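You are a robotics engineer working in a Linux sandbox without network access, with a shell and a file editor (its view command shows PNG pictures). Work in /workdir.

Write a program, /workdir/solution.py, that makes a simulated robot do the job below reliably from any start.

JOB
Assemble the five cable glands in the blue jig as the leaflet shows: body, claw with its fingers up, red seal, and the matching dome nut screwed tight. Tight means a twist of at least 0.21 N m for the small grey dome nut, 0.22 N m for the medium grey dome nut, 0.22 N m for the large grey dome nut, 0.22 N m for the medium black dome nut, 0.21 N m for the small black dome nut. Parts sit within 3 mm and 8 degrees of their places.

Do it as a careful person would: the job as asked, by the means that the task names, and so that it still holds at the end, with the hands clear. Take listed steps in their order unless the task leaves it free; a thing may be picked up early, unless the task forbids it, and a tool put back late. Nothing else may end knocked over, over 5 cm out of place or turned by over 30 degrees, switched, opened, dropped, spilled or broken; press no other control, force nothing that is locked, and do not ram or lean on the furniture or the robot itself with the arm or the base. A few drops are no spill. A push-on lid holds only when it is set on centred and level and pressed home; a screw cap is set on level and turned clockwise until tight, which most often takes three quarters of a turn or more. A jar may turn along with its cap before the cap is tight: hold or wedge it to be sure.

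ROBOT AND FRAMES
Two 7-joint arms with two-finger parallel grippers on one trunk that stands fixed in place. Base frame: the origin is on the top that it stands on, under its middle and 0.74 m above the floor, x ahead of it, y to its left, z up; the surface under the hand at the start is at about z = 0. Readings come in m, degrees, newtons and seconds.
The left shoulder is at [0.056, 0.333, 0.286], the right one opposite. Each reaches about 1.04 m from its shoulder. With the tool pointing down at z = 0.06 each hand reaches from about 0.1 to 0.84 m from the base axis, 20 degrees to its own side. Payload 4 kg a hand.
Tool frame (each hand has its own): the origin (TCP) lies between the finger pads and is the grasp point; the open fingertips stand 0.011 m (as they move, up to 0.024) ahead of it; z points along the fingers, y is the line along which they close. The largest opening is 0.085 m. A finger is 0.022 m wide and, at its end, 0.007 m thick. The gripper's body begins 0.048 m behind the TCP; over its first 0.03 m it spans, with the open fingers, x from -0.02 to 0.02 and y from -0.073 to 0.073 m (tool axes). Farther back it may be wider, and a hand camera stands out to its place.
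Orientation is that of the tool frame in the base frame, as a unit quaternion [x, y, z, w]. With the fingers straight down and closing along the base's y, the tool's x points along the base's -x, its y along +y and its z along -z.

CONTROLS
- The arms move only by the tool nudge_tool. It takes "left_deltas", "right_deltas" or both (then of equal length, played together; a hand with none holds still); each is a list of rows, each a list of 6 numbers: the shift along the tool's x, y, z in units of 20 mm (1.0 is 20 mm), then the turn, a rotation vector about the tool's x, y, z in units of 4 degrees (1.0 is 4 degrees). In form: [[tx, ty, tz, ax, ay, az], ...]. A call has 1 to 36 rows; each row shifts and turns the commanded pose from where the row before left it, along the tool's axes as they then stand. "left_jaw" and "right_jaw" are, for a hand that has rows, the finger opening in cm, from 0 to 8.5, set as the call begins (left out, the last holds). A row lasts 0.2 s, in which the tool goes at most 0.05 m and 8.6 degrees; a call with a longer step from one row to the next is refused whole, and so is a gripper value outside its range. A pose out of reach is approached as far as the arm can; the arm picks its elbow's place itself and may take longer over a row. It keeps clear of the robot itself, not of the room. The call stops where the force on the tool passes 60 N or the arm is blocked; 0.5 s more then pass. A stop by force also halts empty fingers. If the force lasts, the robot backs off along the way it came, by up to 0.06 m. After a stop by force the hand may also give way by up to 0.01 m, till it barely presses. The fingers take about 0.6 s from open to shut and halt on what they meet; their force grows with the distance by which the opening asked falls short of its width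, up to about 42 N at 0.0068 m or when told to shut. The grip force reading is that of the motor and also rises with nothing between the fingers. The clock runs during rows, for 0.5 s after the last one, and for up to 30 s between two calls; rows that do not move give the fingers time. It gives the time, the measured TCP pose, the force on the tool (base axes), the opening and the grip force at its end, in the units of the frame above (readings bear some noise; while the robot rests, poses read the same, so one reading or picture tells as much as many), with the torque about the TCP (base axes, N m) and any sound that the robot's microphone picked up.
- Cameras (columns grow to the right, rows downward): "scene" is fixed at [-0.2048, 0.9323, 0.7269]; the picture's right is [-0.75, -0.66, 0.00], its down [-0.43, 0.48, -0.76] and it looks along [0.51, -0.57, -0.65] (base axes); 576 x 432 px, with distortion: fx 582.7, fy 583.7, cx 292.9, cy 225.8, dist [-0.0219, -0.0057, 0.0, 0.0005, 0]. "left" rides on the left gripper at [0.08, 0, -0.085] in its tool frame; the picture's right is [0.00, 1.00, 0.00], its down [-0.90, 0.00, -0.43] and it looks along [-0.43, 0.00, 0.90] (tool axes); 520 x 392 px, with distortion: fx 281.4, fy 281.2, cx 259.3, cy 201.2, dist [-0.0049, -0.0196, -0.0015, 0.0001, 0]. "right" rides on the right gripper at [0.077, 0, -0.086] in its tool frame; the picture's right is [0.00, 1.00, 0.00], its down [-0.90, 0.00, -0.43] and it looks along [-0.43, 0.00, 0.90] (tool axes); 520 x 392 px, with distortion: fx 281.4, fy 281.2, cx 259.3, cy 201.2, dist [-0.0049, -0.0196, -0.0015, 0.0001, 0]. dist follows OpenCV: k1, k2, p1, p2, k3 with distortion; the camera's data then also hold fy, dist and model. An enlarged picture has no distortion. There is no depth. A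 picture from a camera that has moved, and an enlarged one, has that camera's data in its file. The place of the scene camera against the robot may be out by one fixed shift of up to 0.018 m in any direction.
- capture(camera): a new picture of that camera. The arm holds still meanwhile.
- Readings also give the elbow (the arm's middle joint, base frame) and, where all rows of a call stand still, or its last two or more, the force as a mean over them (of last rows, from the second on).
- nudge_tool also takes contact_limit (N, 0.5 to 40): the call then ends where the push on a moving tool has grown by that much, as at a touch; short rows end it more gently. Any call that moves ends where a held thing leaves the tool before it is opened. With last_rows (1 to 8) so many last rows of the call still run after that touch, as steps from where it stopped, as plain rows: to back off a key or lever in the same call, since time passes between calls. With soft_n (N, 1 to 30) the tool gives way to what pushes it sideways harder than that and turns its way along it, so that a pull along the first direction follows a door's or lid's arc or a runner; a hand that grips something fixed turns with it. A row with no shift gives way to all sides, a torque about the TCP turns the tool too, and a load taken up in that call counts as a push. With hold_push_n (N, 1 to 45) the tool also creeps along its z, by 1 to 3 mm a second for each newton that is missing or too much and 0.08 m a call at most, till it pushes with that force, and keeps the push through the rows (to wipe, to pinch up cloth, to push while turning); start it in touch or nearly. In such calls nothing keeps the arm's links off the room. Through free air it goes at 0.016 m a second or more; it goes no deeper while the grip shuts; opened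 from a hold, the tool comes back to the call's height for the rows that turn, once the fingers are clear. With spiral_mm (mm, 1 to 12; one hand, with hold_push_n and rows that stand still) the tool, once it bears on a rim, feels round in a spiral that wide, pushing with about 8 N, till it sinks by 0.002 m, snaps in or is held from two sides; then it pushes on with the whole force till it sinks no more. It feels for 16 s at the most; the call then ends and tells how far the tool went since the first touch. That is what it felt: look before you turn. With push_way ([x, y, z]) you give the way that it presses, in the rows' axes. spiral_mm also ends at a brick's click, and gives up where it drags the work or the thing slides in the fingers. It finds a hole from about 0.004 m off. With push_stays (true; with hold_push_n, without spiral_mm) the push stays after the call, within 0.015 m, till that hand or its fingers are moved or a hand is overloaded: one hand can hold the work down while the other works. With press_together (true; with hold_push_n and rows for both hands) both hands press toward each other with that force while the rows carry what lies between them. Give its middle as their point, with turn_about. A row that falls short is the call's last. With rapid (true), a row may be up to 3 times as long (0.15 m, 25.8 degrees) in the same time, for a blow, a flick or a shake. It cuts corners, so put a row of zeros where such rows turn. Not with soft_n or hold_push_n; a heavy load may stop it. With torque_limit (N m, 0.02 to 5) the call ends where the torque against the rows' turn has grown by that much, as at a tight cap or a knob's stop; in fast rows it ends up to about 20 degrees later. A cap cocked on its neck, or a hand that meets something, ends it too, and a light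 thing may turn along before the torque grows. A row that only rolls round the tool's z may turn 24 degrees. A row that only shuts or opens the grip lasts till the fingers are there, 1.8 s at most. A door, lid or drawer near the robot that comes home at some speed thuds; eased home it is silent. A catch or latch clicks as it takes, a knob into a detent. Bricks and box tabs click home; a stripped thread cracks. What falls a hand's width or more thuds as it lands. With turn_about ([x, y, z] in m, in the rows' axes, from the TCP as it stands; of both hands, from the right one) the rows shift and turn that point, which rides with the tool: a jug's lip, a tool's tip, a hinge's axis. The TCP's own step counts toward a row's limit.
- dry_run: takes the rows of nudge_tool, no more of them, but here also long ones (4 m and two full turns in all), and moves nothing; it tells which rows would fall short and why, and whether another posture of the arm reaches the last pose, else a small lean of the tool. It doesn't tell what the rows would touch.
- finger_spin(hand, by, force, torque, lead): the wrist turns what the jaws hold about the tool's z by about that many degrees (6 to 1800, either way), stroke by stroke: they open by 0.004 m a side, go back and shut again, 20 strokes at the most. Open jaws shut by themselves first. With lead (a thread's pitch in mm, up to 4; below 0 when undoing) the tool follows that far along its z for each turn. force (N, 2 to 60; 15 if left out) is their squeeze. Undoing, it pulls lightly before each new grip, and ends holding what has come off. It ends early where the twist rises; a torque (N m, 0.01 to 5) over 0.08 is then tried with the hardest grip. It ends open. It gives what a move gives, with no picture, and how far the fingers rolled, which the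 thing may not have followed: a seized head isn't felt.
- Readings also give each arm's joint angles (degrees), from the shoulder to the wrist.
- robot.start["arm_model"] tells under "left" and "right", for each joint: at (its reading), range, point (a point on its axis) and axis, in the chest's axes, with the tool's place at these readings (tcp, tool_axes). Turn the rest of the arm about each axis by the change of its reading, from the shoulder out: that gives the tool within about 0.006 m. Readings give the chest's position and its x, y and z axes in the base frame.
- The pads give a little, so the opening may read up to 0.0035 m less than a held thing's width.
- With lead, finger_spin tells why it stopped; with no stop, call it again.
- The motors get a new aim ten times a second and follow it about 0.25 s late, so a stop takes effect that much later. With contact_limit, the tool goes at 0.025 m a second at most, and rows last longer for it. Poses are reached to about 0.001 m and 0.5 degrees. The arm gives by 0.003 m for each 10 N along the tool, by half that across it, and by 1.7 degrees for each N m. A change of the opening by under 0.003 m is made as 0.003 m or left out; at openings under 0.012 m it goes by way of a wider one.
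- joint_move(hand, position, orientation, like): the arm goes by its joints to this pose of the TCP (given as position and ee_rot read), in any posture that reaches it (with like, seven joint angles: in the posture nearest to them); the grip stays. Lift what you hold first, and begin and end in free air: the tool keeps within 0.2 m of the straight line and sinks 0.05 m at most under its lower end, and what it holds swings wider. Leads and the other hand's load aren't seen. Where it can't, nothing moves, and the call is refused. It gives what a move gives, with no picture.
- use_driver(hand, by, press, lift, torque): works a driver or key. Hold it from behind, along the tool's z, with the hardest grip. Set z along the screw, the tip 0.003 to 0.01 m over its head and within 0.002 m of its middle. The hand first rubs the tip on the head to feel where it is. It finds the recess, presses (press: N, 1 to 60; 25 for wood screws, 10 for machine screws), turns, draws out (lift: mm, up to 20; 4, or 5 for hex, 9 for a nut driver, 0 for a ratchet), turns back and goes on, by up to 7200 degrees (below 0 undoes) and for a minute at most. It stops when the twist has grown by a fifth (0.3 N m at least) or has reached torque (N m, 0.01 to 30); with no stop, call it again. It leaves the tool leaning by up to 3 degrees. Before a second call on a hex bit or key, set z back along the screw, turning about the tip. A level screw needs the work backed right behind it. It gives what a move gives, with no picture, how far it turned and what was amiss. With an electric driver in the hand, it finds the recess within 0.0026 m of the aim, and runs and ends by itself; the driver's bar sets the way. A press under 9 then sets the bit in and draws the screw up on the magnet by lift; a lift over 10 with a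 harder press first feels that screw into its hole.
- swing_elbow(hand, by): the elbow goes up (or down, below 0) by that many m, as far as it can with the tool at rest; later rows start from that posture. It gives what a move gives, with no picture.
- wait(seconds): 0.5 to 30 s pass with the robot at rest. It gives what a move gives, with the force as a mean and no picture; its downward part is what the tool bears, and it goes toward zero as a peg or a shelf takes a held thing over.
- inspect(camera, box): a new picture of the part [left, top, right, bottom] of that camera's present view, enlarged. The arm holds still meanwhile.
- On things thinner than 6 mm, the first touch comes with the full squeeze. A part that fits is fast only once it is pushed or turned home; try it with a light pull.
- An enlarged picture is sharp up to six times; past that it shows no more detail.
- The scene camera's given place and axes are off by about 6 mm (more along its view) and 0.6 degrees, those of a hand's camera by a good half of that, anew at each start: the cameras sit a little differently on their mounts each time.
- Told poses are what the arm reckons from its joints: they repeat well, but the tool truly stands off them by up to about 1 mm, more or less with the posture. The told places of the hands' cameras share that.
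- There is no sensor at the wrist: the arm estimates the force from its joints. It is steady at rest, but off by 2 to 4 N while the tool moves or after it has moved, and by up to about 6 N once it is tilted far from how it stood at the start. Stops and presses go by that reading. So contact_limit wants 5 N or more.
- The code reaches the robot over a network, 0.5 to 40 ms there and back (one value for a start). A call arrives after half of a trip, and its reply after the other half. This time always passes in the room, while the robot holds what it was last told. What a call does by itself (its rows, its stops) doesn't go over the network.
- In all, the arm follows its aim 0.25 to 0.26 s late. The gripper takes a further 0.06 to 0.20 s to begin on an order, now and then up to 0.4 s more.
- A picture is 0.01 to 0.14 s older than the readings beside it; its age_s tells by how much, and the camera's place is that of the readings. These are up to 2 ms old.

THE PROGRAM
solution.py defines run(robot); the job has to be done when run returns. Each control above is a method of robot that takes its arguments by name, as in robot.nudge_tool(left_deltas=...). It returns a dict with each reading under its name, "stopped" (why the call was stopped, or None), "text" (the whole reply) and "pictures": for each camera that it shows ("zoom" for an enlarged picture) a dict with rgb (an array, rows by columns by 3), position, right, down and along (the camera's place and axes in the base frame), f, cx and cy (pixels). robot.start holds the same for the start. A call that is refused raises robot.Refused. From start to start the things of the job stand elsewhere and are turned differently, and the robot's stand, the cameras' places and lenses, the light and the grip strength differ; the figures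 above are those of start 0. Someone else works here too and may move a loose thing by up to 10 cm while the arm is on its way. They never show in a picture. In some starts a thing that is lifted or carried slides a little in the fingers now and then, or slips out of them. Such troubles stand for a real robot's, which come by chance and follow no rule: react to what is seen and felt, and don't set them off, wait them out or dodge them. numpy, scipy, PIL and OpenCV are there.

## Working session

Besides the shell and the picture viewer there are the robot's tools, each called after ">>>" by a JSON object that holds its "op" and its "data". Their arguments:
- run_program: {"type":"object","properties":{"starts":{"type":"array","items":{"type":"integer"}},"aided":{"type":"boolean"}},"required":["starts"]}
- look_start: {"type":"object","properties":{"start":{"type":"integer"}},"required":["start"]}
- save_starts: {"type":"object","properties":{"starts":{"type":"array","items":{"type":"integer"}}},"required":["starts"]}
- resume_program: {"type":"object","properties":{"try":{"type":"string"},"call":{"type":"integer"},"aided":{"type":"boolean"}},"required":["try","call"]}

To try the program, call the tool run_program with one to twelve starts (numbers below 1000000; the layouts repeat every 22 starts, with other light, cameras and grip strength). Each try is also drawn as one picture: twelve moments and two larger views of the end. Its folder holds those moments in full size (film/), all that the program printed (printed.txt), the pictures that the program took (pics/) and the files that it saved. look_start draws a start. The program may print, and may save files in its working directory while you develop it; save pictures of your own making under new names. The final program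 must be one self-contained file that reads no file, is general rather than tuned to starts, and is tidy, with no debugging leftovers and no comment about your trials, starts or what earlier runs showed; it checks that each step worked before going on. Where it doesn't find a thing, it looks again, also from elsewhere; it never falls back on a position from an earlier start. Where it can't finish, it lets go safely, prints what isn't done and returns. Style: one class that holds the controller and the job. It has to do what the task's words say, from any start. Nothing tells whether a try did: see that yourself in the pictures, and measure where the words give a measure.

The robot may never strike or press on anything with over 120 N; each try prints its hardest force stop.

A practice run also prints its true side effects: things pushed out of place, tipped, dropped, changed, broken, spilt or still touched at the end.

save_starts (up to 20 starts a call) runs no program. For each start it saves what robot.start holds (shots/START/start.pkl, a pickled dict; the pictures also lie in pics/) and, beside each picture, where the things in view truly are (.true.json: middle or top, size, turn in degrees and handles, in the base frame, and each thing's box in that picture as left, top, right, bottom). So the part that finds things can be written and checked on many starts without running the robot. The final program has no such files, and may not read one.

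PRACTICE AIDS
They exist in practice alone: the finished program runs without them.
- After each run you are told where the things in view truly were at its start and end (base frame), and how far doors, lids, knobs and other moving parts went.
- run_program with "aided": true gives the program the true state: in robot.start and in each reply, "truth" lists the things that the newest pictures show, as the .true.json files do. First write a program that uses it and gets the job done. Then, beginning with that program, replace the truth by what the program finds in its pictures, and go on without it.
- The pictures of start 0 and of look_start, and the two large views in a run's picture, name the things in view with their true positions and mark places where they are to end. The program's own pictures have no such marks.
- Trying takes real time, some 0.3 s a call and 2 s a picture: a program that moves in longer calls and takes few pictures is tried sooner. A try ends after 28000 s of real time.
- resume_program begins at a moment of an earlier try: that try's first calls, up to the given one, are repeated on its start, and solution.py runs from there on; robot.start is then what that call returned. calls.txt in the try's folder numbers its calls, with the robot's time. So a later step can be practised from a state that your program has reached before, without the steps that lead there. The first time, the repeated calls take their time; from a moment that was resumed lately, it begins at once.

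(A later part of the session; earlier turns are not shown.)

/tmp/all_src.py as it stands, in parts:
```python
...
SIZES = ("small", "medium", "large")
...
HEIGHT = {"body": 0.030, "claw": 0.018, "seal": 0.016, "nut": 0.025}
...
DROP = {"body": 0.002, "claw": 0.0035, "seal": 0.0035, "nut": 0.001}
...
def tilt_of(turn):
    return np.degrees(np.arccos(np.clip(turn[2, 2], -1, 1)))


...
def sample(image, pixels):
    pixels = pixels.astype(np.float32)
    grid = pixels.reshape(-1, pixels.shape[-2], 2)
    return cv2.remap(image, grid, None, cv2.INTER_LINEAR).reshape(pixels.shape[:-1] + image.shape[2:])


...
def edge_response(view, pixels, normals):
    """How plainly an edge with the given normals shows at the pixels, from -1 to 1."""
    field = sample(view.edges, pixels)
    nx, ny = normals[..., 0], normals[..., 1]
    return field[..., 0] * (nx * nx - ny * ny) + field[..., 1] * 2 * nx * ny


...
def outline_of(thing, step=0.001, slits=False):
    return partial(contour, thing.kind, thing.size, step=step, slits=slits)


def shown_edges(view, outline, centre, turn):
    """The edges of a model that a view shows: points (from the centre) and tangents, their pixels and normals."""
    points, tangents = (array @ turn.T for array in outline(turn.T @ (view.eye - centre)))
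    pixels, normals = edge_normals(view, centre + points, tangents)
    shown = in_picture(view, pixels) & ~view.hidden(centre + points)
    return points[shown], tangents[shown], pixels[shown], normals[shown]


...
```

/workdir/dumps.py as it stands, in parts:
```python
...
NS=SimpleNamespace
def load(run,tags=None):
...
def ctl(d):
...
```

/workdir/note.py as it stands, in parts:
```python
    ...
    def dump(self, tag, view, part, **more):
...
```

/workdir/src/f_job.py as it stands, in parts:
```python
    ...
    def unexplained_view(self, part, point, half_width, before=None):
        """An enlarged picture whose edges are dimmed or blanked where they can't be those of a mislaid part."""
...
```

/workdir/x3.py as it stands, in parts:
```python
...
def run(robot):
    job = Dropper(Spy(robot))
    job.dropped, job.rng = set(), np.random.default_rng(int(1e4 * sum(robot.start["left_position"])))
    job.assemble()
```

>>> {"op": "run_program", "data": {"starts": [1013,1014,1016,1017,1019,1020,1012,1008], "aided": true}}

```text
start 1013: the program ran to its end; ended at 1309 s after 642 calls; force stops 0; side effects: cg claw1 on the floor; picture: runs/037_start1013/film.png
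truly, at the start (base frame, m): small grey gland body middle [0.442, 0.634, 0.015], turned -70.0 degrees; small claw middle [0.463, 0.709, 0.009], turned -36.0 degrees; small seal middle [0.464, 0.174, 0.008], turned -141.0 degrees; medium grey gland body middle [0.448, 0.459, 0.015], turned 59.0 degrees; medium claw middle [0.316, 0.686, 0.009], turned -162.0 degrees; medium seal middle [0.339, 0.207, 0.008], turned 51.0 degrees; large grey gland body middle [0.356, 0.438, 0.015], turned -131.0 degrees; large claw middle [0.137, 0.709, 0.009], turned 145.0 degrees; large seal middle [0.105, 0.222, 0.008], turned -122.0 degrees; medium black gland body middle [0.15, 0.389, 0.015], turned -127.0 degrees; medium claw middle [0.432, 0.533, 0.009], turned -58.0 degrees; medium seal middle [0.197, 0.582, 0.008], turned -16.0 degrees; small black gland body middle [0.564, 0.203, 0.015], turned 42.0 degrees; small claw middle [0.384, 0.733, 0.009], turned 94.0 degrees; small seal middle [0.047, 0.439, 0.008], turned 5.0 degrees; small grey dome nut middle [0.088, 0.628, 0.012], turned 166.0 degrees
truly, at the end (base frame, m): small grey gland body middle [0.292, 0.599, 0.021], turned -30.0 degrees; small claw middle [0.111, 0.986, -0.73], turned -145.0 degrees; small seal middle [0.292, 0.291, 0.04], turned 109.0 degrees; medium grey gland body middle [0.293, 0.522, 0.021], turned 90.0 degrees; medium seal middle [0.293, 0.522, 0.04], turned 112.0 degrees; large grey gland body middle [0.292, 0.445, 0.021], turned -150.0 degrees; large claw middle [0.292, 0.445, 0.035], turned 168.0 degrees; large seal middle [0.293, 0.445, 0.04], turned 114.0 degrees; medium black gland body middle [0.292, 0.368, 0.021], turned -150.0 degrees; medium claw middle [0.291, 0.368, 0.035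], turned 31.0 degrees; medium seal middle [0.29, 0.368, 0.04], turned 23.0 degrees; small black gland body middle [0.292, 0.291, 0.021], turned 151.0 degrees; small grey dome nut middle [0.088, 0.628, 0.012], turned 166.0 degrees; medium grey dome nut middle [0.293, 0.522, 0.046], turned 15.0 degrees; large grey dome nut middle [0.292, 0.445, 0.046], turned -129.0 degrees; medium black dome nut middle [0.292, 0.368, 0.046], turned 125.0 degrees
Not done: the small grey gland lacks its claw, seal, nut.

start 1014: the program ran to its end; ended at 1311 s after 707 calls; force stops 0; side effects: none; picture: runs/037_start1014/film.png
truly, at the start (base frame, m): small grey gland body middle [0.366, 0.384, 0.015], turned 6.0 degrees; small claw middle [0.008, 0.718, 0.009], turned -51.0 degrees; small seal middle [0.4, 0.281, 0.008], turned -27.0 degrees; medium grey gland body middle [0.44, 0.641, 0.015], turned 142.0 degrees; medium claw middle [0.151, 0.284, 0.009], turned 169.0 degrees; medium seal middle [0.364, 0.642, 0.008], turned 103.0 degrees; large grey gland body middle [0.352, 0.542, 0.015], turned -147.0 degrees; large claw middle [0.113, 0.482, 0.009], turned 64.0 degrees; large seal middle [0.194, 0.436, 0.008], turned -129.0 degrees; medium black gland body middle [0.119, 0.582, 0.015], turned -172.0 degrees; medium claw middle [0.096, 0.66, 0.009], turned 176.0 degrees; medium seal middle [0.198, 0.526, 0.008], turned 67.0 degrees; small black gland body middle [0.238, 0.281, 0.015], turned 5.0 degrees; small claw middle [0.185, 0.617, 0.009], turned -113.0 degrees; small seal middle [0.379, 0.327, 0.008], turned 106.0 degrees; small grey dome nut middle [0.164, 0.742, 0.012], turned 119.0 degrees
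truly, at the end (base frame, m): small grey gland body middle [0.292, 0.649, 0.021], turned 30.0 degrees; small claw middle [0.293, 0.341, 0.035], turned -141.0 degrees; small seal middle [0.292, 0.648, 0.04], turned -120.0 degrees; medium grey gland body middle [0.292, 0.572, 0.021], turned 150.0 degrees; medium claw middle [0.291, 0.417, 0.035], turned 130.0 degrees; medium seal middle [0.291, 0.417, 0.04], turned 78.0 degrees; large grey gland body middle [0.292, 0.495, 0.021], turned -150.0 degrees; large claw middle [0.292, 0.494, 0.035], turned 50.0 degrees; large seal middle [0.293, 0.493, 0.04], turned -158.0 degrees; medium black gland body middle [0.292, 0.418, 0.021], turned 150.0 degrees; medium claw middle [0.292, 0.572, 0.042], turned -162.0 degrees; medium seal middle [0.198, 0.526, 0.008], turned 67.0 degrees; small black gland body middle [0.292, 0.341, 0.021], turned 30.0 degrees; small claw middle [0.292, 0.648, 0.035], turned -68.0 degrees; small seal middle [0.293, 0.34, 0.04], turned 102.0 degrees; small grey dome nut middle [0.292, 0.649, 0.046], turned 90.0 degrees
Not done: the medium grey gland lacks its claw, seal, nut.

start 1016: the program ran to its end; ended at 1441 s after 594 calls; force stops 0; side effects: none; picture: runs/037_start1016/film.png
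truly, at the start (base frame, m): small grey gland body middle [0.337, 0.148, 0.015], turned 3.0 degrees; small claw middle [0.179, 0.649, 0.009], turned -40.0 degrees; small seal middle [0.192, 0.223, 0.008], turned -51.0 degrees; medium grey gland body middle [0.414, 0.598, 0.015], turned 90.0 degrees; medium claw middle [0.33, 0.639, 0.009], turned -120.0 degrees; medium seal middle [0.15, 0.383, 0.008], turned 143.0 degrees; large grey gland body middle [0.387, 0.366, 0.015], turned -63.0 degrees; large claw middle [0.403, 0.677, 0.009], turned -1.0 degrees; large seal middle [0.441, 0.181, 0.008], turned -5.0 degrees; medium black gland body middle [0.365, 0.517, 0.015], turned -12.0 degrees; medium claw middle [0.172, 0.458, 0.009], turned -4.0 degrees; medium seal middle [0.122, 0.605, 0.008], turned -88.0 degrees; small black gland body middle [0.366, 0.251, 0.015], turned 174.0 degrees; small claw middle [0.174, 0.526, 0.009], turned -31.0 degrees; small seal middle [0.413, 0.117, 0.008], turned -81.0 degrees; small grey dome nut middle [0.205, 0.301, 0.012], turned -102.0 degrees
truly, at the end (base frame, m): small grey gland body middle [0.292, 0.549, 0.021], turned 150.0 degrees; small claw middle [0.179, 0.649, 0.009], turned -40.0 degrees; small seal middle [0.192, 0.223, 0.008], turned -51.0 degrees; medium grey gland body middle [0.291, 0.473, 0.027], turned 113.0 degrees; medium claw middle [0.441, 0.624, 0.014], turned 33.0 degrees; medium seal middle [0.402, 0.544, 0.008], turned -17.0 degrees; large grey gland body middle [0.292, 0.395, 0.021], turned -150.0 degrees; large claw middle [0.292, 0.395, 0.04], turned -25.0 degrees; large seal middle [0.441, 0.181, 0.008], turned -5.0 degrees; medium black gland body middle [0.292, 0.318, 0.021], turned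 -31.0 degrees; medium claw middle [0.172, 0.458, 0.009], turned -4.0 degrees; medium seal middle [0.438, 0.629, 0.014], turned 31.0 degrees; small black gland body middle [0.292, 0.241, 0.021], turned 150.0 degrees; small claw middle [0.174, 0.526, 0.009], turned -31.0 degrees; small seal middle [0.413, 0.117, 0.008], turned -81.0 degrees; small grey dome nut middle [0.205, 0.301, 0.012], turned -102.0 degrees
Not done: the small grey gland lacks its claw, seal, nut; the medium grey gland lacks its claw, seal, nut; the large grey gland lacks its claw, seal, nut; the medium black gland lacks its claw, seal, nut; the small black gland lacks its claw, seal, nut.

start 1017: the program ran to its end; ended at 1392 s after 524 calls; force stops 0; side effects: cg claw1 on the floor; picture: runs/037_start1017/film.png
truly, at the start (base frame, m): small grey gland body middle [0.201, 0.55, 0.015], turned 137.0 degrees; small claw middle [0.127, 0.529, 0.009], turned 69.0 degrees; small seal middle [0.14, 0.391, 0.008], turned -35.0 degrees; medium grey gland body middle [0.345, 0.753, 0.015], turned 25.0 degrees; medium claw middle [0.394, 0.337, 0.009], turned -119.0 degrees; medium seal middle [0.092, 0.681, 0.008], turned -85.0 degrees; large grey gland body middle [0.364, 0.511, 0.015], turned 77.0 degrees; large claw middle [0.115, 0.618, 0.009], turned 96.0 degrees; large seal middle [0.348, 0.267, 0.008], turned 135.0 degrees; medium black gland body middle [0.379, 0.631, 0.015], turned -90.0 degrees; medium claw middle [0.152, 0.7, 0.009], turned 58.0 degrees; medium seal middle [0.032, 0.44, 0.008], turned -64.0 degrees; small black gland body middle [0.209, 0.268, 0.015], turned -86.0 degrees; small seal middle [0.195, 0.355, 0.008], turned 120.0 degrees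; small grey dome nut middle [0.449, 0.679, 0.012], turned -87.0 degrees; medium grey dome nut middle [0.425, 0.27, 0.012], turned -56.0 degrees
truly, at the end (base frame, m): small grey gland body middle [0.291, 0.649, 0.021], turned 150.0 degrees; small claw middle [0.183, 0.974, -0.73], turned 95.0 degrees; small seal middle [0.14, 0.391, 0.008], turned -35.0 degrees; medium grey gland body middle [0.292, 0.572, 0.021], turned 30.0 degrees; medium claw middle [0.402, 0.556, 0.009], turned 145.0 degrees; medium seal middle [0.092, 0.681, 0.008], turned -85.0 degrees; large grey gland body middle [0.291, 0.495, 0.021], turned 90.0 degrees; large claw middle [0.291, 0.495, 0.035], turned 133.0 degrees; large seal middle [0.291, 0.495, 0.04], turned -179.0 degrees; medium black gland body middle [0.291, 0.418, 0.021], turned -90.0 degrees; medium claw middle [0.292, 0.417, 0.041], turned 44.0 degrees; medium seal middle [0.032, 0.44, 0.008], turned -64.0 degrees; small black gland body middle [0.291, 0.341, 0.021], turned -30.0 degrees; small claw middle [0.461, 0.196, 0.009], turned 20.0 degrees; small seal middle [0.195, 0.355, 0.008], turned 120.0 degrees; small grey dome nut middle [0.449, 0.679, 0.012], turned -87.0 degrees
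Not done: the small grey gland lacks its claw, seal, nut; the medium grey gland lacks its claw, seal, nut; the large grey gland lacks its nut; the medium black gland lacks its body, claw, seal, nut; the small black gland lacks its claw, seal, nut.

start 1019: the program ran to its end; ended at 1365 s after 767 calls; force stops 0; side effects: none; picture: runs/037_start1019/film.png
truly, at the start (base frame, m): small grey gland body middle [0.081, 0.247, 0.015], turned -179.0 degrees; small claw middle [0.124, 0.498, 0.009], turned -92.0 degrees; small seal middle [0.367, 0.4, 0.008], turned 61.0 degrees; medium grey gland body middle [0.083, 0.433, 0.015], turned 78.0 degrees; medium claw middle [0.157, 0.272, 0.009], turned -150.0 degrees; medium seal middle [0.381, 0.232, 0.008], turned 25.0 degrees; large grey gland body middle [0.443, 0.568, 0.015], turned 97.0 degrees; large claw middle [0.421, 0.481, 0.009], turned 111.0 degrees; large seal middle [0.229, 0.052, 0.008], turned -87.0 degrees; medium black gland body middle [0.434, 0.15, 0.015], turned 86.0 degrees; medium claw middle [0.232, 0.548, 0.009], turned -102.0 degrees; medium seal middle [0.217, 0.205, 0.008], turned -127.0 degrees; small black gland body middle [0.374, 0.315, 0.015], turned 92.0 degrees; small claw middle [0.361, 0.516, 0.009], turned -68.0 degrees; small seal middle [0.016, 0.209, 0.008], turned 136.0 degrees; small grey dome nut middle [0.442, 0.41, 0.012], turned 159.0 degrees
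truly, at the end (base frame, m): small grey gland body middle [0.292, 0.449, 0.021], turned -30.0 degrees; small claw middle [0.291, 0.141, 0.035], turned -5.0 degrees; small seal middle [0.292, 0.45, 0.04], turned 6.0 degrees; medium grey gland body middle [0.292, 0.372, 0.021], turned 30.0 degrees; medium claw middle [0.293, 0.219, 0.035], turned -119.0 degrees; medium seal middle [0.292, 0.219, 0.04], turned 106.0 degrees; large grey gland body middle [0.292, 0.295, 0.021], turned 30.0 degrees; large claw middle [0.293, 0.296, 0.035], turned 144.0 degrees; large seal middle [0.293, 0.295, 0.04], turned -129.0 degrees; medium black gland body middle [0.292, 0.218, 0.021], turned 90.0 degrees; medium seal middle [0.293, 0.373, 0.04], turned -86.0 degrees; small black gland body middle [0.292, 0.141, 0.021], turned 30.0 degrees; small claw middle [0.292, 0.45, 0.035], turned 135.0 degrees; small seal middle [0.291, 0.142, 0.04], turned 55.0 degrees; small grey dome nut middle [0.442, 0.41, 0.012], turned 159.0 degrees; medium grey dome nut middle [0.292, 0.372, 0.046], turned -75.0 degrees
Not done: the small grey gland lacks its nut; the medium grey gland is not screwed tight; the medium black gland lacks its nut; the small black gland lacks its nut.

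start 1020: the program ran to its end; ended at 1390 s after 618 calls; force stops 0; side effects: none; picture: runs/037_start1020/film.png
truly, at the start (base frame, m): small grey gland body middle [0.402, 0.231, 0.015], turned -127.0 degrees; small claw middle [0.428, 0.46, 0.009], turned 167.0 degrees; small seal middle [0.142, 0.434, 0.008], turned -65.0 degrees; medium grey gland body middle [0.164, 0.562, 0.015], turned 75.0 degrees; medium claw middle [0.379, 0.414, 0.009], turned -157.0 degrees; medium seal middle [0.345, 0.072, 0.008], turned 42.0 degrees; large grey gland body middle [0.019, 0.21, 0.015], turned -60.0 degrees; large claw middle [0.39, 0.33, 0.009], turned 91.0 degrees; large seal middle [0.546, -0.016, 0.008], turned 44.0 degrees; medium black gland body middle [0.239, 0.08, 0.015], turned -77.0 degrees; medium claw middle [0.446, 0.534, 0.009], turned 25.0 degrees; medium seal middle [0.096, 0.478, 0.008], turned 179.0 degrees; small black gland body middle [0.201, 0.208, 0.015], turned 63.0 degrees; small claw middle [0.359, 0.481, 0.009], turned 104.0 degrees; small grey dome nut middle [0.196, 0.446, 0.012], turned 72.0 degrees; medium grey dome nut middle [0.415, 0.127, 0.012], turned -93.0 degrees
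truly, at the end (base frame, m): small grey gland body middle [0.292, 0.449, 0.021], turned -91.0 degrees; small claw middle [0.442, 0.55, 0.009], turned 151.0 degrees; small seal middle [0.142, 0.434, 0.008], turned -65.0 degrees; medium grey gland body middle [0.292, 0.372, 0.021], turned 32.0 degrees; medium claw middle [0.291, 0.218, 0.035], turned -29.0 degrees; medium seal middle [0.403, 0.234, 0.008], turned -168.0 degrees; large grey gland body middle [0.292, 0.295, 0.021], turned 30.0 degrees; large claw middle [0.292, 0.295, 0.035], turned 168.0 degrees; large seal middle [0.292, 0.295, 0.04], turned -11.0 degrees; medium black gland body middle [0.292, 0.218, 0.021], turned -30.0 degrees; medium claw middle [0.292, 0.372, 0.041], turned 94.0 degrees; medium seal middle [0.096, 0.478, 0.008], turned 179.0 degrees; small black gland body middle [0.292, 0.141, 0.021], turned 90.0 degrees; small claw middle [0.359, 0.481, 0.009], turned 104.0 degrees; small seal middle [0.099, 0.048, 0.008], turned -45.0 degrees; small grey dome nut middle [0.196, 0.446, 0.012], turned 72.0 degrees
Not done: the small grey gland lacks its claw, seal, nut; the medium grey gland lacks its body, claw, seal, nut; the large grey gland lacks its nut; the medium black gland lacks its seal, nut; the small black gland lacks its claw, seal, nut.

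start 1012: the program ran to its end; ended at 1365 s after 743 calls; force stops 0; side effects: none; picture: runs/037_start1012/film.png
truly, at the start (base frame, m): small grey gland body middle [0.185, 0.403, 0.015], turned 48.0 degrees; small claw middle [0.1, 0.531, 0.009], turned -14.0 degrees; medium grey gland body middle [0.169, 0.605, 0.015], turned -150.0 degrees; medium claw middle [0.456, 0.448, 0.009], turned 67.0 degrees; medium seal middle [0.114, 0.261, 0.008], turned 128.0 degrees; large grey gland body middle [0.386, 0.438, 0.015], turned -180.0 degrees; large claw middle [0.376, 0.592, 0.009], turned 58.0 degrees; large seal middle [0.175, 0.47, 0.008], turned -10.0 degrees; medium black gland body middle [0.08, 0.443, 0.015], turned -177.0 degrees; medium claw middle [0.391, 0.68, 0.009], turned -180.0 degrees; medium seal middle [0.29, 0.676, 0.008], turned 175.0 degrees; small black gland body middle [0.356, 0.16, 0.015], turned 173.0 degrees; small claw middle [0.473, 0.585, 0.009], turned 82.0 degrees; small seal middle [0.399, 0.256, 0.008], turned 162.0 degrees; small grey dome nut middle [0.423, 0.501, 0.012], turned -88.0 degrees; medium grey dome nut middle [0.458, 0.252, 0.012], turned -168.0 degrees
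truly, at the end (base frame, m): small grey gland body middle [0.292, 0.549, 0.021], turned 90.0 degrees; small seal middle [0.292, 0.549, 0.04], turned 47.0 degrees; medium grey gland body middle [0.292, 0.472, 0.021], turned -150.0 degrees; medium claw middle [0.292, 0.472, 0.035], turned 178.0 degrees; medium seal middle [0.293, 0.317, 0.04], turned -174.0 degrees; large grey gland body middle [0.293, 0.395, 0.021], turned 150.0 degrees; large seal middle [0.293, 0.395, 0.04], turned -9.0 degrees; medium black gland body middle [0.292, 0.318, 0.021], turned 90.0 degrees; medium seal middle [0.293, 0.472, 0.04], turned -170.0 degrees; small black gland body middle [0.292, 0.241, 0.021], turned -150.0 degrees; small seal middle [0.292, 0.241, 0.04], turned 148.0 degrees; small grey dome nut middle [0.292, 0.549, 0.046], turned -55.0 degrees; medium grey dome nut middle [0.292, 0.472, 0.046], turned -120.0 degrees; large grey dome nut middle [0.293, 0.395, 0.046], turned -75.0 degrees; medium black dome nut middle [0.292, 0.318, 0.046], turned -90.0 degrees; small black dome nut middle [0.292, 0.241, 0.046], turned -105.0 degrees
Not done: the small black gland is not screwed tight.

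start 1008: the program ran to its end; ended at 1353 s after 674 calls; force stops 0; side effects: none; picture: runs/037_start1008/film.png
truly, at the start (base frame, m): small grey gland body middle [0.19, 0.515, 0.015], turned -20.0 degrees; small claw middle [0.205, 0.575, 0.009], turned -175.0 degrees; medium grey gland body middle [0.132, 0.692, 0.015], turned -99.0 degrees; medium claw middle [0.146, 0.315, 0.009], turned -132.0 degrees; medium seal middle [0.095, 0.632, 0.008], turned -153.0 degrees; large grey gland body middle [0.352, 0.604, 0.015], turned -98.0 degrees; large claw middle [0.249, 0.747, 0.009], turned -170.0 degrees; large seal middle [0.211, 0.312, 0.008], turned 155.0 degrees; medium black gland body middle [0.107, 0.445, 0.015], turned 21.0 degrees; medium claw middle [0.429, 0.768, 0.009], turned -167.0 degrees; medium seal middle [0.438, 0.194, 0.008], turned -146.0 degrees; small black gland body middle [0.372, 0.502, 0.015], turned 154.0 degrees; small claw middle [0.182, 0.376, 0.009], turned 142.0 degrees; small seal middle [0.359, 0.333, 0.008], turned -63.0 degrees; small grey dome nut middle [0.445, 0.627, 0.012], turned -70.0 degrees; medium grey dome nut middle [0.515, 0.211, 0.012], turned -93.0 degrees
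truly, at the end (base frame, m): small grey gland body middle [0.292, 0.649, 0.021], turned -29.0 degrees; small claw middle [0.291, 0.649, 0.035], turned -173.0 degrees; small seal middle [0.291, 0.341, 0.04], turned 162.0 degrees; medium grey gland body middle [0.292, 0.572, 0.021], turned -150.0 degrees; medium claw middle [0.293, 0.419, 0.035], turned -60.0 degrees; medium seal middle [0.293, 0.571, 0.046], turned -121.0 degrees; large grey gland body middle [0.292, 0.495, 0.021], turned -90.0 degrees; large claw middle [0.292, 0.495, 0.035], turned 157.0 degrees; large seal middle [0.211, 0.312, 0.008], turned 155.0 degrees; medium black gland body middle [0.292, 0.418, 0.021], turned -30.0 degrees; medium claw middle [0.292, 0.571, 0.035], turned 148.0 degrees; medium seal middle [0.294, 0.419, 0.04], turned -115.0 degrees; small black gland body middle [0.292, 0.341, 0.021], turned -150.0 degrees; small claw middle [0.292, 0.341, 0.035], turned -36.0 degrees; small seal middle [0.292, 0.649, 0.04], turned -6.0 degrees; small grey dome nut middle [0.445, 0.627, 0.012], turned -70.0 degrees
Not done: the small grey gland lacks its nut; the medium grey gland lacks its seal, nut; the large grey gland lacks its claw, seal, nut; the medium black gland is not screwed tight; the small black gland lacks its nut.
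```

```bash
cd /workdir; cat > tr.sh <<'EOF'
#!/bin/sh
# usage: tr.sh run from to
awk -v a=$2 -v b=$3 '$1+0>=a && $1+0<=b' runs/$1/log.txt | grep -E "${4:-DROP|MISLAID|RECOVERED|GAVE|STEP|pinned|rescue|seated| grip|set down|close|STOP|REFUSED}" | sed 's/np.float64//g; s/stopped in row//' | cut -c1-${5:-150}
EOF
chmod +x tr.sh; for s in 1013 1014 1016 1017 1019 1020 1012 1008; do echo "== $s: $(grep -E 'DROP|RECOVERED|GAVE|STEP.*True$' runs/037_start$s/log.txt | grep -v 'STEP body' | awk '{printf "%s:%s%s%s ", $1, substr($2,1,1), substr($2=="GAVE"?$4:$3,1,1), ($2=="GAVE"?$5:$4)}')"; done
```

```text
== 1013: 167:Db1 178:Rb1 265:Dc2 344:Rc2 412:Ds2 489:Rs2 511:Ss2 525:Dc1 584:Rc1 614:Sc1 635:Ss1 651:Dc1 719:Rc1 748:Sc1 763:Ds1 840:Rs1 863:Ss1 878:Dc0 997:Gc0 1028:Sc0 1080:Ds0 1120:Rs0 1142:Ss0 1156:Dn2 1186:Rn2 1224:Sn1 1239:Dn1 1252:Rn1 1285:Dn0 1294:Rn0 
== 1014: 213:Dc2 274:Rc2 302:Sc2 328:Ds2 338:Rs2 359:Dc1 567:Gc1 609:Dc1 675:Rc1 700:Sc1 719:Ss1 732:Dc0 791:Rc0 816:Sc0 832:Ds0 921:Rs0 939:Ss0 956:Dc0 1011:Rc0 1034:Sc0 1051:Ss0 1066:Dn2 1142:Rn2 1186:Sn2 1204:Sn1 1226:Rn0 1252:Sn0 1302:Sn0 
== 1016: 93:Db2 156:Rb2 246:Rb2 338:Db0 452:Rb0 519:Dc2 662:Gc2 687:Dc1 813:Rc1 842:Sc1 857:Ds1 931:Rs1 
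== 1017: 129:Rb1 251:Dc2 320:Rc2 352:Sc2 370:Ss2 384:Dc1 592:Gc1 620:Dc1 716:Rc1 972:Gb1 992:Dc0 1300:Gc0 1331:Dc0 1386:Rc0 
== 1019: 274:Dc2 351:Rc2 380:Sc2 448:Rc2 478:Sc2 494:Ds2 535:Rs2 562:Ss2 579:Dc1 650:Rc1 680:Sc1 700:Ss1 754:Sc1 767:Ds1 816:Rs1 840:Ss1 854:Dc0 916:Rc0 940:Sc0 954:Ds0 1013:Rs0 1034:Ss0 1051:Dc0 1112:Rc0 1136:Sc0 1186:Ds0 1283:Rs0 1306:Ss0 1339:Sn2 1362:Sn1 
== 1020: 192:Db0 398:Rb0 467:Dc2 616:Rc2 644:Sc2 666:Ds2 712:Rs2 738:Ss2 755:Dc1 868:Rc1 936:Rc1 1009:Rc1 1056:Rc1 1209:Gb1 1230:Dc1 1300:Rc1 1324:Sc1 1337:Ds1 1386:Rs1 
== 1012: 119:Rb1 272:Dc2 342:Rc2 373:Sc2 387:Ds2 399:Rs2 422:Dc1 486:Rc1 513:Sc1 527:Ds1 596:Rs1 619:Ss1 635:Dc1 781:Rc1 807:Sc1 848:Ss1 872:Dc0 934:Rc0 958:Sc0 989:Ss0 1005:Dc0 1028:Rc0 1058:Ss0 1080:Sn2 1095:Dn1 1130:Rn1 1160:Sn1 1180:Dn1 1252:Rn1 1299:Sn1 1314:Dn0 1325:Rn0 1355:Sn0 
== 1008: 216:Db0 268:Rb0 315:Dc2 512:Gc2 536:Dc1 602:Rc1 630:Sc1 644:Ds1 724:Gs1 762:Dc1 836:Rc1 862:Sc1 878:Ds1 967:Rs1 988:Ss1 1004:Sc0 1024:Ss0 1073:Dc0 1137:Rc0 1162:Sc0 1189:Ds0 1232:Rs0 1256:Ss0 1271:Dn1 1325:Rn1 1351:Sn1 
```

```bash
cd /workdir && F="DROP|MISLAID|RECOVERED|GAVE|STEP|pinned|rescue|seated| grip|set down|STOP|REFUSED| lower"; echo 1014; ./tr.sh 037_start1014 355 400 "$F|close"; echo 1016;  ./tr.sh 037_start1016 515 560 "$F|close"; echo 1017; ./tr.sh 037_start1017 380 420 "$F|close";  ./tr.sh 037_start1017 618 790 "$F|close"; echo 1008;  ./tr.sh 037_start1008 312 360 "$F|close"; ./tr.sh 037_start1008 640 680 "$F|close"
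```

```text
1014
359 DROP claw 1 False [0.288, 0.568]
359   MISLAID claw 1 [0.286, 0.568, 0.064] None
359 STEP claw 1 False False
362   close [([0.288, 0.565, 0.034], 51, 0.51), ([0.219, 0.537, 0.021], 160, 0.45), ([0.215, 0.533, 0.006], 19, 0.38)]
376   close [([0.288, 0.566, 0.037], 52, 0.49), ([0.333, 0.617, 0.054], 138, 0.24), ([0.316, 0.586, -0.004], 34, 0.22)]
376   pinned [0.288, 0.566, 0.037] tilt 52 0.49 low 25.6
1016
519 DROP claw 2 False [0.294, 0.39]
519   MISLAID claw 2 [0.293, 0.39, 0.052] None
519 STEP claw 2 False False
521   close [([0.254, 0.325, 0.015], 84, 0.53), ([0.262, 0.331, 0.036], 83, 0.52), ([0.29, 0.39, 0.035], 31, 0.37)]
539   close [([0.263, 0.331, 0.039], 84, 0.32), ([0.255, 0.326, 0.018], 84, 0.26), ([0.242, 0.324, 0.044], 80, 0.17)]
560   close [([0.149, 0.397, 0.008], 153, 0.29), ([0.148, 0.396, 0.008], 29, 0.21), ([0.157, 0.399, 0.02], 138, 0.19)]
1017
380   grip -0.5 20.5 0.63 [-0.144, -0.267]
384 DROP claw 1 False [0.29, 0.573]
384   MISLAID claw 1 [0.288, 0.573, 0.063] None
384 STEP claw 1 False False
387   close [([0.271, 0.576, 0.013], 86, 0.42), ([0.295, 0.568, 0.034], 38, 0.37), ([0.26, 0.569, 0.044], 108, 0.3)]
399   close [([0.286, 0.574, 0.035], 45, 0.43), ([0.301, 0.567, 0.043], 123, 0.28), ([0.291, 0.57, 0.019], 70, 0.24)]
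399   pinned [0.286, 0.574, 0.035] tilt 45 0.43 low 24.8
620 DROP claw 1 False [0.29, 0.42]
620   MISLAID claw 1 [0.311, 0.465, 0.063] None
620 STEP claw 1 True False
622   close [([0.287, 0.427, 0.033], 66, 0.45), ([0.269, 0.486, 0.014], 66, 0.37), ([0.297, 0.419, 0.012], 68, 0.35)]
632   close [([0.291, 0.425, 0.036], 47, 0.41), ([0.292, 0.43, 0.026], 79, 0.29), ([0.295, 0.407, 0.046], 106, 0.29)]
632   pinned [0.291, 0.425, 0.036] tilt 47 0.41 low 25.3
648   close [([0.287, 0.574, 0.034], 45, 0.59), ([0.329, 0.623, 0.008], 81, 0.38), ([0.282, 0.575, 0.018], 78, 0.38)]
667   close [([0.287, 0.574, 0.035], 45, 0.59), ([0.298, 0.569, 0.048], 131, 0.37), ([0.298, 0.576, 0.037], 58, 0.26)]
667   pinned [0.287, 0.574, 0.035] tilt 45 0.59 low 25.3
667   rescue ('0.59', (0.0288), 0.043, 45, [-0.01, 0.0, 0.027])
690   lower left -0.9 [-0.331, -0.047] [1.2, -2.1, -0.4] None
691   grip -0.3 20.6 0.39 [-0.453, -0.208]
692   set down [0.395, 0.626, 0.027] tilt 0 lean 45 1.1
699   lower left 0.3 [-0.02, 0.119] [-0.2, -1.0, 4.6] None
701   MISLAID claw 1 [0.401, 0.615, 0.002] None
703   close [([0.401, 0.616, -0.0], 1, 0.73), ([0.4, 0.616, 0.017], 176, 0.62), ([0.399, 0.615, 0.013], 142, 0.39)]
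716   close [([0.401, 0.616, 0.0], 0, 0.82), ([0.401, 0.616, 0.018], 180, 0.63), ([0.401, 0.615, 0.003], 151, 0.38)]
716   pinned [0.401, 0.616, 0.0] tilt 0 0.82 low 0.2
716 RECOVERED claw 1 [0.401, 0.616, 0.0]
731   lower left -0.7 [-0.196, 0.165] [1.0, -1.7, 0.0] None
733   grip -1.0 20.3 0.59 [-0.434, -0.275]
739   lower left 14.8 [0.781, -0.131] [1.8, -1.1, 0.3]  1 (left hand): the force on the tool changed by as much as was asked; the commanded pose now l
739   set down [0.401, 0.555, 0.031] tilt 0 lean -0 0.6
742   set down [0.402, 0.555, 0.026] tilt 0 lean -1 0.3
748   lower left -1.4 [-0.149, 0.213] [-0.1, 0.1, 1.0] None
750 STEP claw 1 True False
753   seated body 1 0.43 [-0.748, -0.06] tilt 4.8 0.44
753   MISLAID body 1 [0.291, 0.418, 0.006] None
756   close [([0.268, 0.417, 0.014], 70, 0.39), ([0.238, 0.422, 0.014], 110, 0.38), ([0.29, 0.418, 0.035], 176, 0.36)]
764   close [([0.29, 0.418, 0.006], 3, 0.33), ([0.29, 0.418, 0.033], 177, 0.29), ([0.264, 0.417, 0.001], 71, 0.24)]
789   close [([0.291, 0.418, 0.039], 175, 0.41), ([0.291, 0.419, 0.009], 4, 0.41), ([0.293, 0.418, 0.05], 156, 0.35)]
1008
315 DROP claw 2 False [0.293, 0.494]
315   MISLAID claw 2 [0.292, 0.493, 0.052] None
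315 STEP claw 2 False False
316   close [([0.287, 0.495, 0.028], 16, (0.48)), ([0.29, 0.493, 0.023], 173, 0.36), ([0.29, 0.494, 0.008], 20, 0.31)]
330   close [([0.292, 0.495, 0.027], 1, 0.42), ([0.287, 0.494, 0.015], 24, 0.24), ([0.291, 0.493, 0.027], 173, 0.24)]
330   pinned [0.292, 0.495, 0.027] tilt 1 0.42 low 26.9
640   grip -1.5 13.3 0.60 [-0.272, 0.12]
644 DROP seal 1 False [0.293, 0.574]
644   MISLAID seal 1 [0.293, 0.573, 0.059] None
644 STEP seal 1 False False
646   close [([0.289, 0.57, 0.039], 28, 0.48), ([0.291, 0.565, 0.035], 20, 0.39), ([0.292, 0.572, 0.055], 153, 0.35)]
654   close [([0.289, 0.571, 0.041], 29, 0.49), ([0.294, 0.574, 0.062], 156, 0.31), ([0.292, 0.567, 0.038], 16, 0.29)]
654   pinned [0.289, 0.571, 0.041] tilt 29 0.49 low 36.1
673   close [([0.289, 0.572, 0.038], 28, 0.43), ([0.297, 0.574, 0.057], 152, 0.42), ([0.292, 0.573, 0.053], 155, 0.41)]
```

```bash
cd /workdir && F="DROP|MISLAID|RECOVERED|GAVE|STEP|pinned|rescue|seated| grip|set down|STOP|REFUSED| lower"; echo 1013; ./tr.sh 037_start1013 875 935 "$F|close"; echo 1017;  ./tr.sh 037_start1017 990 1090 "$F|close"; echo 1020; ./tr.sh 037_start1020 753 870 "$F|close"; echo 1016;  ./tr.sh 037_start1016 855 935 "$F"
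```

```text
1013
878 DROP claw 0 False [0.297, 0.6]
878   MISLAID claw 0 [0.298, 0.6, 0.064] None
878 STEP claw 0 False False
880   close [([0.287, 0.594, 0.034], 53, 0.5), ([0.293, 0.603, 0.052], 166, 0.41), ([0.291, 0.599, 0.023], 6, 0.39)]
890   close [([0.295, 0.604, 0.03], 33, 0.41), ([0.291, 0.599, 0.027], 10, 0.35), ([0.292, 0.601, 0.042], 166, 0.33)]
890   pinned [0.295, 0.604, 0.03] tilt 33 0.41 low 25.1
911   close [([0.291, 0.6, 0.028], 178, 0.61), ([0.294, 0.602, 0.031], 28, 0.49), ([0.291, 0.599, 0.023], 3, 0.44)]
924   close [([0.295, 0.601, 0.031], 31, 0.45), ([0.292, 0.6, 0.026], 6, 0.39), ([0.291, 0.6, 0.027], 178, 0.29)]
924   pinned [0.295, 0.601, 0.031] tilt 31 0.45 low 25.8
1017
992 DROP claw 0 False [0.293, 0.65]
992   MISLAID claw 0 [0.297, 0.601, 0.065] None
992 STEP claw 0 False False
994   close [([0.292, 0.581, 0.053], 168, 0.34), ([0.339, 0.598, 0.004], 27, 0.3), ([0.287, 0.569, 0.039], 51, 0.28)]
998   close [([0.289, 0.654, 0.034], 50, 0.52), ([0.312, 0.69, 0.004], 7, 0.41), ([0.311, 0.691, 0.033], 9, 0.37)]
1008   close [([0.29, 0.652, 0.034], 39, 0.58), ([0.298, 0.7, -0.014], 26, 0.28), ([0.302, 0.694, -0.002], 86, 0.26)]
1008   pinned [0.29, 0.652, 0.034] tilt 39 0.58 low 27.6
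1008   rescue ('0.87', (0.02), 0.034, -39, [0.008, 0.0, 0.029])
1026   lower left -1.2 [-0.019, -0.0] [-0.6, -2.1, -0.7] None
1028   grip -0.5 21.9 0.49 [0.058, -0.706]
1029   set down [0.164, 0.656, 0.028] tilt 0 lean -39 0.6
1035   lower left 0.8 [0.028, 0.567] [-1.1, -1.4, 4.9] None
1037   MISLAID claw 0 [0.161, 0.646, 0.0] None
1040   close [([0.16, 0.642, -0.001], 11, 0.72), ([0.162, 0.645, 0.016], 169, 0.57), ([0.161, 0.649, 0.029], 12, 0.35)]
1047   close [([0.161, 0.643, 0.001], 10, 0.56), ([0.161, 0.644, 0.01], 170, 0.39), ([0.15, 0.643, 0.026], 151, 0.3)]
1047   pinned [0.162, 0.646, 0.019] tilt 180 0.58 low 0.7
1047   rescue ('17.08', 0.02, 0.034, 140, [-0.003, -0.0, 0.015])
1062   lower left 0.1 [-0.102, -0.25] [0.5, -1.8, 0.8] None
1063   grip -0.8 21.7 0.42 [0.582, 0.471]
1065   set down [0.142, 0.579, 0.021] tilt -70 lean 70 1.2
1077   lower left 0.1 [0.92, -0.19] [1.0, -1.0, 4.1] None
1080   MISLAID claw 0 [0.154, 0.582, 0.016] None
1089   close [([0.173, 0.588, 0.008], 82, 0.64), ([0.154, 0.582, 0.006], 72, 0.45), ([0.168, 0.578, 0.013], 86, 0.41)]
1020
755 DROP claw 1 False [0.291, 0.375]
755   MISLAID claw 1 [0.291, 0.375, 0.064] None
755 STEP claw 1 False False
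757   close [([0.297, 0.368, 0.032], 38, 0.43), ([0.289, 0.381, 0.018], 80, 0.32), ([0.259, 0.371, 0.043], 103, 0.28)]
772   close [([0.297, 0.371, 0.034], 40, 0.38), ([0.293, 0.384, 0.035], 82, 0.36), ([0.294, 0.359, 0.038], 98, 0.29)]
772   pinned [0.297, 0.371, 0.034] tilt 40 0.38 low 24.7
803   close [([0.29, 0.217, 0.031], 19, (0.46)), ([0.291, 0.218, 0.027], 168, 0.4), ([0.295, 0.217, 0.048], 171, 0.38)]
821   close [([0.289, 0.218, 0.029], 20, (0.39)), ([0.292, 0.218, 0.028], 178, 0.38), ([0.252, 0.229, 0.01], 128, 0.29)]
821   pinned [0.289, 0.218, 0.029] tilt 20 0.39 low 24.1
856   close [([0.404, 0.423, -0.0], 0, 0.71), ([0.403, 0.422, 0.0], 162, 0.45), ([0.405, 0.423, 0.008], 168, 0.44)]
868   close [([0.404, 0.423, 0.001], 0, 0.64), ([0.404, 0.423, 0.019], 179, 0.46), ([0.402, 0.422, -0.004], 165, 0.38)]
868   pinned [0.404, 0.423, 0.001] tilt 0 0.64 low 1.0
868 RECOVERED claw 1 [0.404, 0.423, 0.0]
1016
857 DROP seal 1 False [0.289, 0.472]
857   MISLAID seal 1 [0.25, 0.44, 0.06] None
857 STEP seal 1 False False
876   pinned [0.291, 0.473, 0.041] tilt 32 0.45 low 35.5
896   pinned [0.145, 0.396, 0.012] tilt 74 0.68 low 1.6
896   rescue ('1.19', (0.0289), 0.043, 34, [-0.008, 0.0, 0.029])
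905   lower left 0.2 [-0.318, 0.237] [-2.8, 1.1, 1.4] None
906   grip -1.5 12.3 0.42 [1.08, 0.71]
907   set down [0.397, 0.584, 0.028] tilt 0 lean 34 1.5
918   lower left 2.3 [0.441, -0.139] [-0.2, -0.8, 3.3]  15 (left hand): the force on the tool changed by as much as was asked; the commanded pose now 
920   MISLAID seal 1 [0.403, 0.574, 0.003] None
931   pinned [0.404, 0.575, 0.001] tilt 3 0.84 low 0.5
931 RECOVERED seal 1 [0.404, 0.575, 0.0]
```

```bash
cd /workdir && cat > v5.py <<'EOF'
from dumps import *
import time,sys,glob,pickle
from multiprocessing import Pool
def stats(v,part,c,r):
    pts,_,px,n=shown_edges(v,outline_of(part,0.0015,slits=True),c,r)
    if len(pts)<20: return None
    return edge_response(v,px,n), sample(v.unexplained,px[None])[0]
def job(run):
    out=[];prev=None
    for d in load(run,("close",)):
        part=NS(**d.part) if isinstance(d.part,dict) else d.part
        if not d.best: prev=None; continue
        second = prev is not None and d.n==prev.n+1 and d.t-prev.t<30 and prev.best[0][2]>=0.38 and not getattr(prev,'second',False)
        d.second=second
        if second:
            c,r,s=d.best[0]
            vs=[ctl(x).unexplained_view(part,x.point,0.07) for x in (prev,d)]
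            st=[stats(v,part,c,r) for v in vs]
            mid=c+HEIGHT[part.kind]/2*r[:,2]
            tr=[t for t in (d.truth or []) if part.kind in t['name'] and SIZES[part.size] in t['name'] and np.linalg.norm(np.array(t['centre'])-mid)<0.004]
            ok=bool(tr) and min(abs(tr[0]['tilt']-tilt_of(r)),abs(180-tr[0]['tilt']-tilt_of(r)))<15
            if all(st): out.append(NS(run=run,t=d.t,kind=part.kind,size=part.size,s=s,st=st,ok=ok,near=bool(tr),z=mid[2],tilt=tilt_of(r),tt=tr[0]['tilt'] if tr else None))
        prev=d
    return out
runs=[os.path.basename(p) for p in sorted(glob.glob('runs/03[4567]_start*'))]
with Pool(4) as p: res=sum(p.map(job,runs),[])
pickle.dump(res,open('/tmp/res.pkl','wb')); print(len(res))
EOF
OMP_NUM_THREADS=1 timeout 550 python3 v5.py; cat > v6.py <<'EOF'
import pickle,numpy as np
res=pickle.load(open('/tmp/res.pkl','rb'))
def plain(r,k): return np.mean([(e*u).sum()/(u.sum()+k*(1-u).sum()) for e,u in r.st])
for k in (0.15,0.3):
    print('k',k,'false top',sorted([(round(plain(r,k),2),round(r.s,2),r.kind,r.near) for r in res if not r.ok and r.s<0.5],reverse=True)[:10])
print("true, low score:")
for r in res:
    if r.ok and r.s<0.52: print(r.run[-14:],round(r.t),r.kind,r.size,"z %.3f tilt %.0f s %.2f raw %.2f plain %.2f %.2f unexpl %.2f"%(r.z,r.tilt,r.s,np.mean([e.mean() for e,u in r.st]),plain(r,.15),plain(r,.3),np.mean([u.mean() for e,u in r.st])))
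print("false accepted:",[(r.run[-14:],round(r.t),r.kind,round(r.s,2),round(plain(r,.15),2),r.near,round(r.tilt),r.tt) for r in res if not r.ok and r.s>=0.5][:20])
print(sum(r.ok for r in res),sum(not r.ok for r in res))
EOF
python3 v6.py | sed 's/np.float[0-9]*//g'
```

```text
820
k 0.15 false top [((0.55), 0.47, 'seal', False), ((0.53), 0.42, 'body', False), ((0.53), 0.36, 'claw', False), ((0.53), 0.32, 'claw', False), ((0.52), 0.34, 'claw', False), ((0.51), 0.41, 'claw', False), ((0.51), 0.37, 'claw', False), ((0.5), 0.41, 'claw', False), ((0.48), 0.32, 'claw', False), ((0.48), 0.32, 'body', False)]
k 0.3 false top [((0.53), 0.47, 'seal', False), ((0.49), 0.42, 'body', False), ((0.48), 0.36, 'claw', False), ((0.48), 0.32, 'claw', False), ((0.47), 0.37, 'claw', False), ((0.47), 0.34, 'claw', False), ((0.44), 0.41, 'claw', False), ((0.44), 0.32, 'claw', False), ((0.44), 0.32, 'body', False), ((0.43), 0.41, 'claw', False)]
true, low score:
034_start1012 1977 seal 0 z 0.041 tilt 6 s 0.50 raw 0.50 plain 0.64 0.55 unexpl 0.45
034_start1012 1997 seal 0 z 0.041 tilt 4 s 0.51 raw 0.52 plain 0.63 0.56 unexpl 0.51
034_start1015 853 claw 2 z 0.038 tilt 12 s 0.51 raw 0.51 plain 0.59 0.51 unexpl 0.43
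035_start1003 690 claw 2 z 0.039 tilt 154 s 0.42 raw 0.42 plain 0.42 0.38 unexpl 0.50
035_start1007 865 claw 2 z 0.011 tilt 1 s 0.46 raw 0.46 plain 0.46 0.46 unexpl 1.00
035_start1007 897 claw 2 z 0.006 tilt 3 s 0.44 raw 0.42 plain 0.42 0.42 unexpl 1.00
035_start1007 934 claw 2 z 0.011 tilt 1 s 0.48 raw 0.51 plain 0.51 0.51 unexpl 1.00
036_start1008 1290 body 0 z 0.022 tilt 4 s 0.41 raw 0.41 plain 0.43 0.41 unexpl 0.73
036_start1008 1328 body 0 z 0.022 tilt 2 s 0.45 raw 0.43 plain 0.46 0.44 unexpl 0.75
036_start1012 320 body 1 z 0.028 tilt 115 s 0.52 raw 0.52 plain 0.54 0.53 unexpl 0.93
036_start1012 854 claw 2 z 0.041 tilt 29 s 0.50 raw 0.50 plain 0.57 0.48 unexpl 0.42
037_start1008 330 claw 2 z 0.036 tilt 1 s 0.42 raw 0.42 plain 0.49 0.38 unexpl 0.29
037_start1008 383 claw 2 z 0.038 tilt 12 s 0.50 raw 0.33 plain 0.33 0.29 unexpl 0.50
037_start1008 654 seal 1 z 0.048 tilt 29 s 0.49 raw 0.49 plain 0.54 0.48 unexpl 0.51
037_start1008 682 seal 1 z 0.048 tilt 29 s 0.45 raw 0.46 plain 0.53 0.46 unexpl 0.45
037_start1008 885 seal 1 z 0.048 tilt 27 s 0.49 raw 0.49 plain 0.60 0.51 unexpl 0.41
037_start1008 904 seal 1 z 0.048 tilt 27 s 0.48 raw 0.48 plain 0.60 0.52 unexpl 0.44
037_start1008 932 seal 1 z 0.048 tilt 26 s 0.51 raw 0.46 plain 0.46 0.37 unexpl 0.30
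037_start1012 535 seal 1 z 0.045 tilt 17 s 0.36 raw 0.36 plain 0.34 0.29 unexpl 0.43
037_start1012 559 seal 1 z 0.047 tilt 27 s 0.52 raw 0.50 plain 0.58 0.49 unexpl 0.40
037_start1012 653 claw 1 z 0.042 tilt 63 s 0.48 raw 0.48 plain 0.53 0.47 unexpl 0.49
037_start1012 707 claw 1 z 0.043 tilt 63 s 0.52 raw 0.54 plain 0.58 0.51 unexpl 0.51
037_start1012 1028 claw 0 z 0.037 tilt 3 s 0.52 raw 0.52 plain 0.60 0.53 unexpl 0.48
037_start1013 284 claw 2 z 0.036 tilt 0 s 0.47 raw 0.47 plain 0.52 0.42 unexpl 0.31
037_start1013 344 claw 2 z 0.036 tilt 1 s 0.50 raw 0.51 plain 0.58 0.49 unexpl 0.41
037_start1013 423 seal 2 z 0.051 tilt 36 s 0.50 raw 0.50 plain 0.53 0.46 unexpl 0.43
037_start1013 449 seal 2 z 0.051 tilt 36 s 0.51 raw 0.52 plain 0.58 0.50 unexpl 0.42
037_start1013 775 seal 1 z 0.048 tilt 24 s 0.46 raw 0.46 plain 0.59 0.51 unexpl 0.44
037_start1014 376 claw 1 z 0.043 tilt 52 s 0.49 raw 0.49 plain 0.57 0.50 unexpl 0.46
037_start1014 421 claw 1 z 0.042 tilt 52 s 0.47 raw 0.47 plain 0.56 0.47 unexpl 0.39
037_start1016 701 claw 1 z 0.042 tilt 37 s 0.48 raw 0.34 plain 0.33 0.29 unexpl 0.46
037_start1016 876 seal 1 z 0.048 tilt 32 s 0.45 raw 0.45 plain 0.54 0.47 unexpl 0.46
037_start1016 1058 claw 1 z 0.013 tilt 1 s 0.50 raw 0.50 plain 0.69 0.65 unexpl 0.68
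037_start1016 1090 claw 1 z 0.012 tilt 1 s 0.51 raw 0.51 plain 0.72 0.67 unexpl 0.66
037_start1016 1124 claw 1 z 0.011 tilt 1 s 0.49 raw 0.49 plain 0.69 0.64 unexpl 0.66
037_start1016 1151 claw 1 z 0.012 tilt 1 s 0.51 raw 0.53 plain 0.74 0.69 unexpl 0.67
037_start1016 1188 claw 1 z 0.011 tilt 1 s 0.50 raw 0.50 plain 0.70 0.66 unexpl 0.65
037_start1016 1326 claw 1 z 0.012 tilt 0 s 0.50 raw 0.50 plain 0.68 0.64 unexpl 0.68
037_start1016 1358 claw 1 z 0.011 tilt 1 s 0.50 raw 0.50 plain 0.70 0.65 unexpl 0.66
037_start1017 399 claw 1 z 0.041 tilt 45 s 0.43 raw 0.29 plain 0.29 0.26 unexpl 0.50
037_start1017 632 claw 1 z 0.042 tilt 47 s 0.41 raw 0.27 plain 0.24 0.21 unexpl 0.48
037_start1017 764 body 1 z 0.021 tilt 3 s 0.33 raw 0.33 plain 0.32 0.31 unexpl 0.73
037_start1017 802 body 1 z 0.021 tilt 6 s 0.38 raw 0.34 plain 0.34 0.33 unexpl 0.72
037_start1017 841 body 1 z 0.022 tilt 1 s 0.42 raw 0.36 plain 0.38 0.36 unexpl 0.72
037_start1017 869 body 1 z 0.023 tilt 1 s 0.40 raw 0.34 plain 0.39 0.36 unexpl 0.67
037_start1019 1194 seal 0 z 0.047 tilt 32 s 0.50 raw 0.50 plain 0.57 0.49 unexpl 0.41
037_start1020 485 claw 2 z 0.040 tilt 62 s 0.43 raw 0.43 plain 0.49 0.43 unexpl 0.49
037_start1020 1077 body 1 z 0.021 tilt 0 s 0.45 raw 0.45 plain 0.45 0.42 unexpl 0.69
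037_start1020 1122 body 1 z 0.022 tilt 0 s 0.46 raw 0.46 plain 0.45 0.42 unexpl 0.69
false accepted: [('034_start1000', 1369, 'nut', 0.73, (0.73), False, 180, None), ('034_start1012', 186, 'body', 0.7, (0.73), False, 180, None), ('034_start1012', 259, 'body', 0.65, (0.69), False, 180, None), ('034_start1012', 1591, 'nut', 0.82, (0.84), False, 24, None), ('034_start1012', 1634, 'nut', 0.84, (0.84), False, 0, None), ('034_start1012', 1710, 'nut', 0.8, (0.8), False, 180, None), ('034_start1012', 1757, 'nut', 0.84, (0.84), False, 180, None), ('034_start1012', 1800, 'nut', 0.78, (0.78), False, 0, None), ('034_start1012', 1869, 'nut', 0.58, (0.64), False, 180, None), ('034_start1012', 1919, 'nut', 0.74, (0.74), False, 0, None), ('034_start1015', 1476, 'nut', 0.73, (0.73), False, 180, None), ('034_start1015', 1528, 'nut', 0.8, (0.8), False, 180, None), ('034_start1015', 1582, 'nut', 0.74, (0.74), False, 0, None), ('034_start1018', 1313, 'nut', 0.55, (0.55), False, 179, None), ('034_start1018', 1365, 'nut', 0.79, (0.79), False, 1, None), ('034_start1018', 1481, 'nut', 0.74, (0.73), False, 180, None), ('034_start1018', 1525, 'nut', 0.77, (0.77), False, 0, None), ('034_start1021', 1535, 'nut', 0.91, (0.88), False, 180, None), ('034_start1021', 1588, 'nut', 0.81, (0.81), False, 0, None), ('035_start1004', 513, 'claw', 0.56, (0.57), False, 163, None)]
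666 154
```

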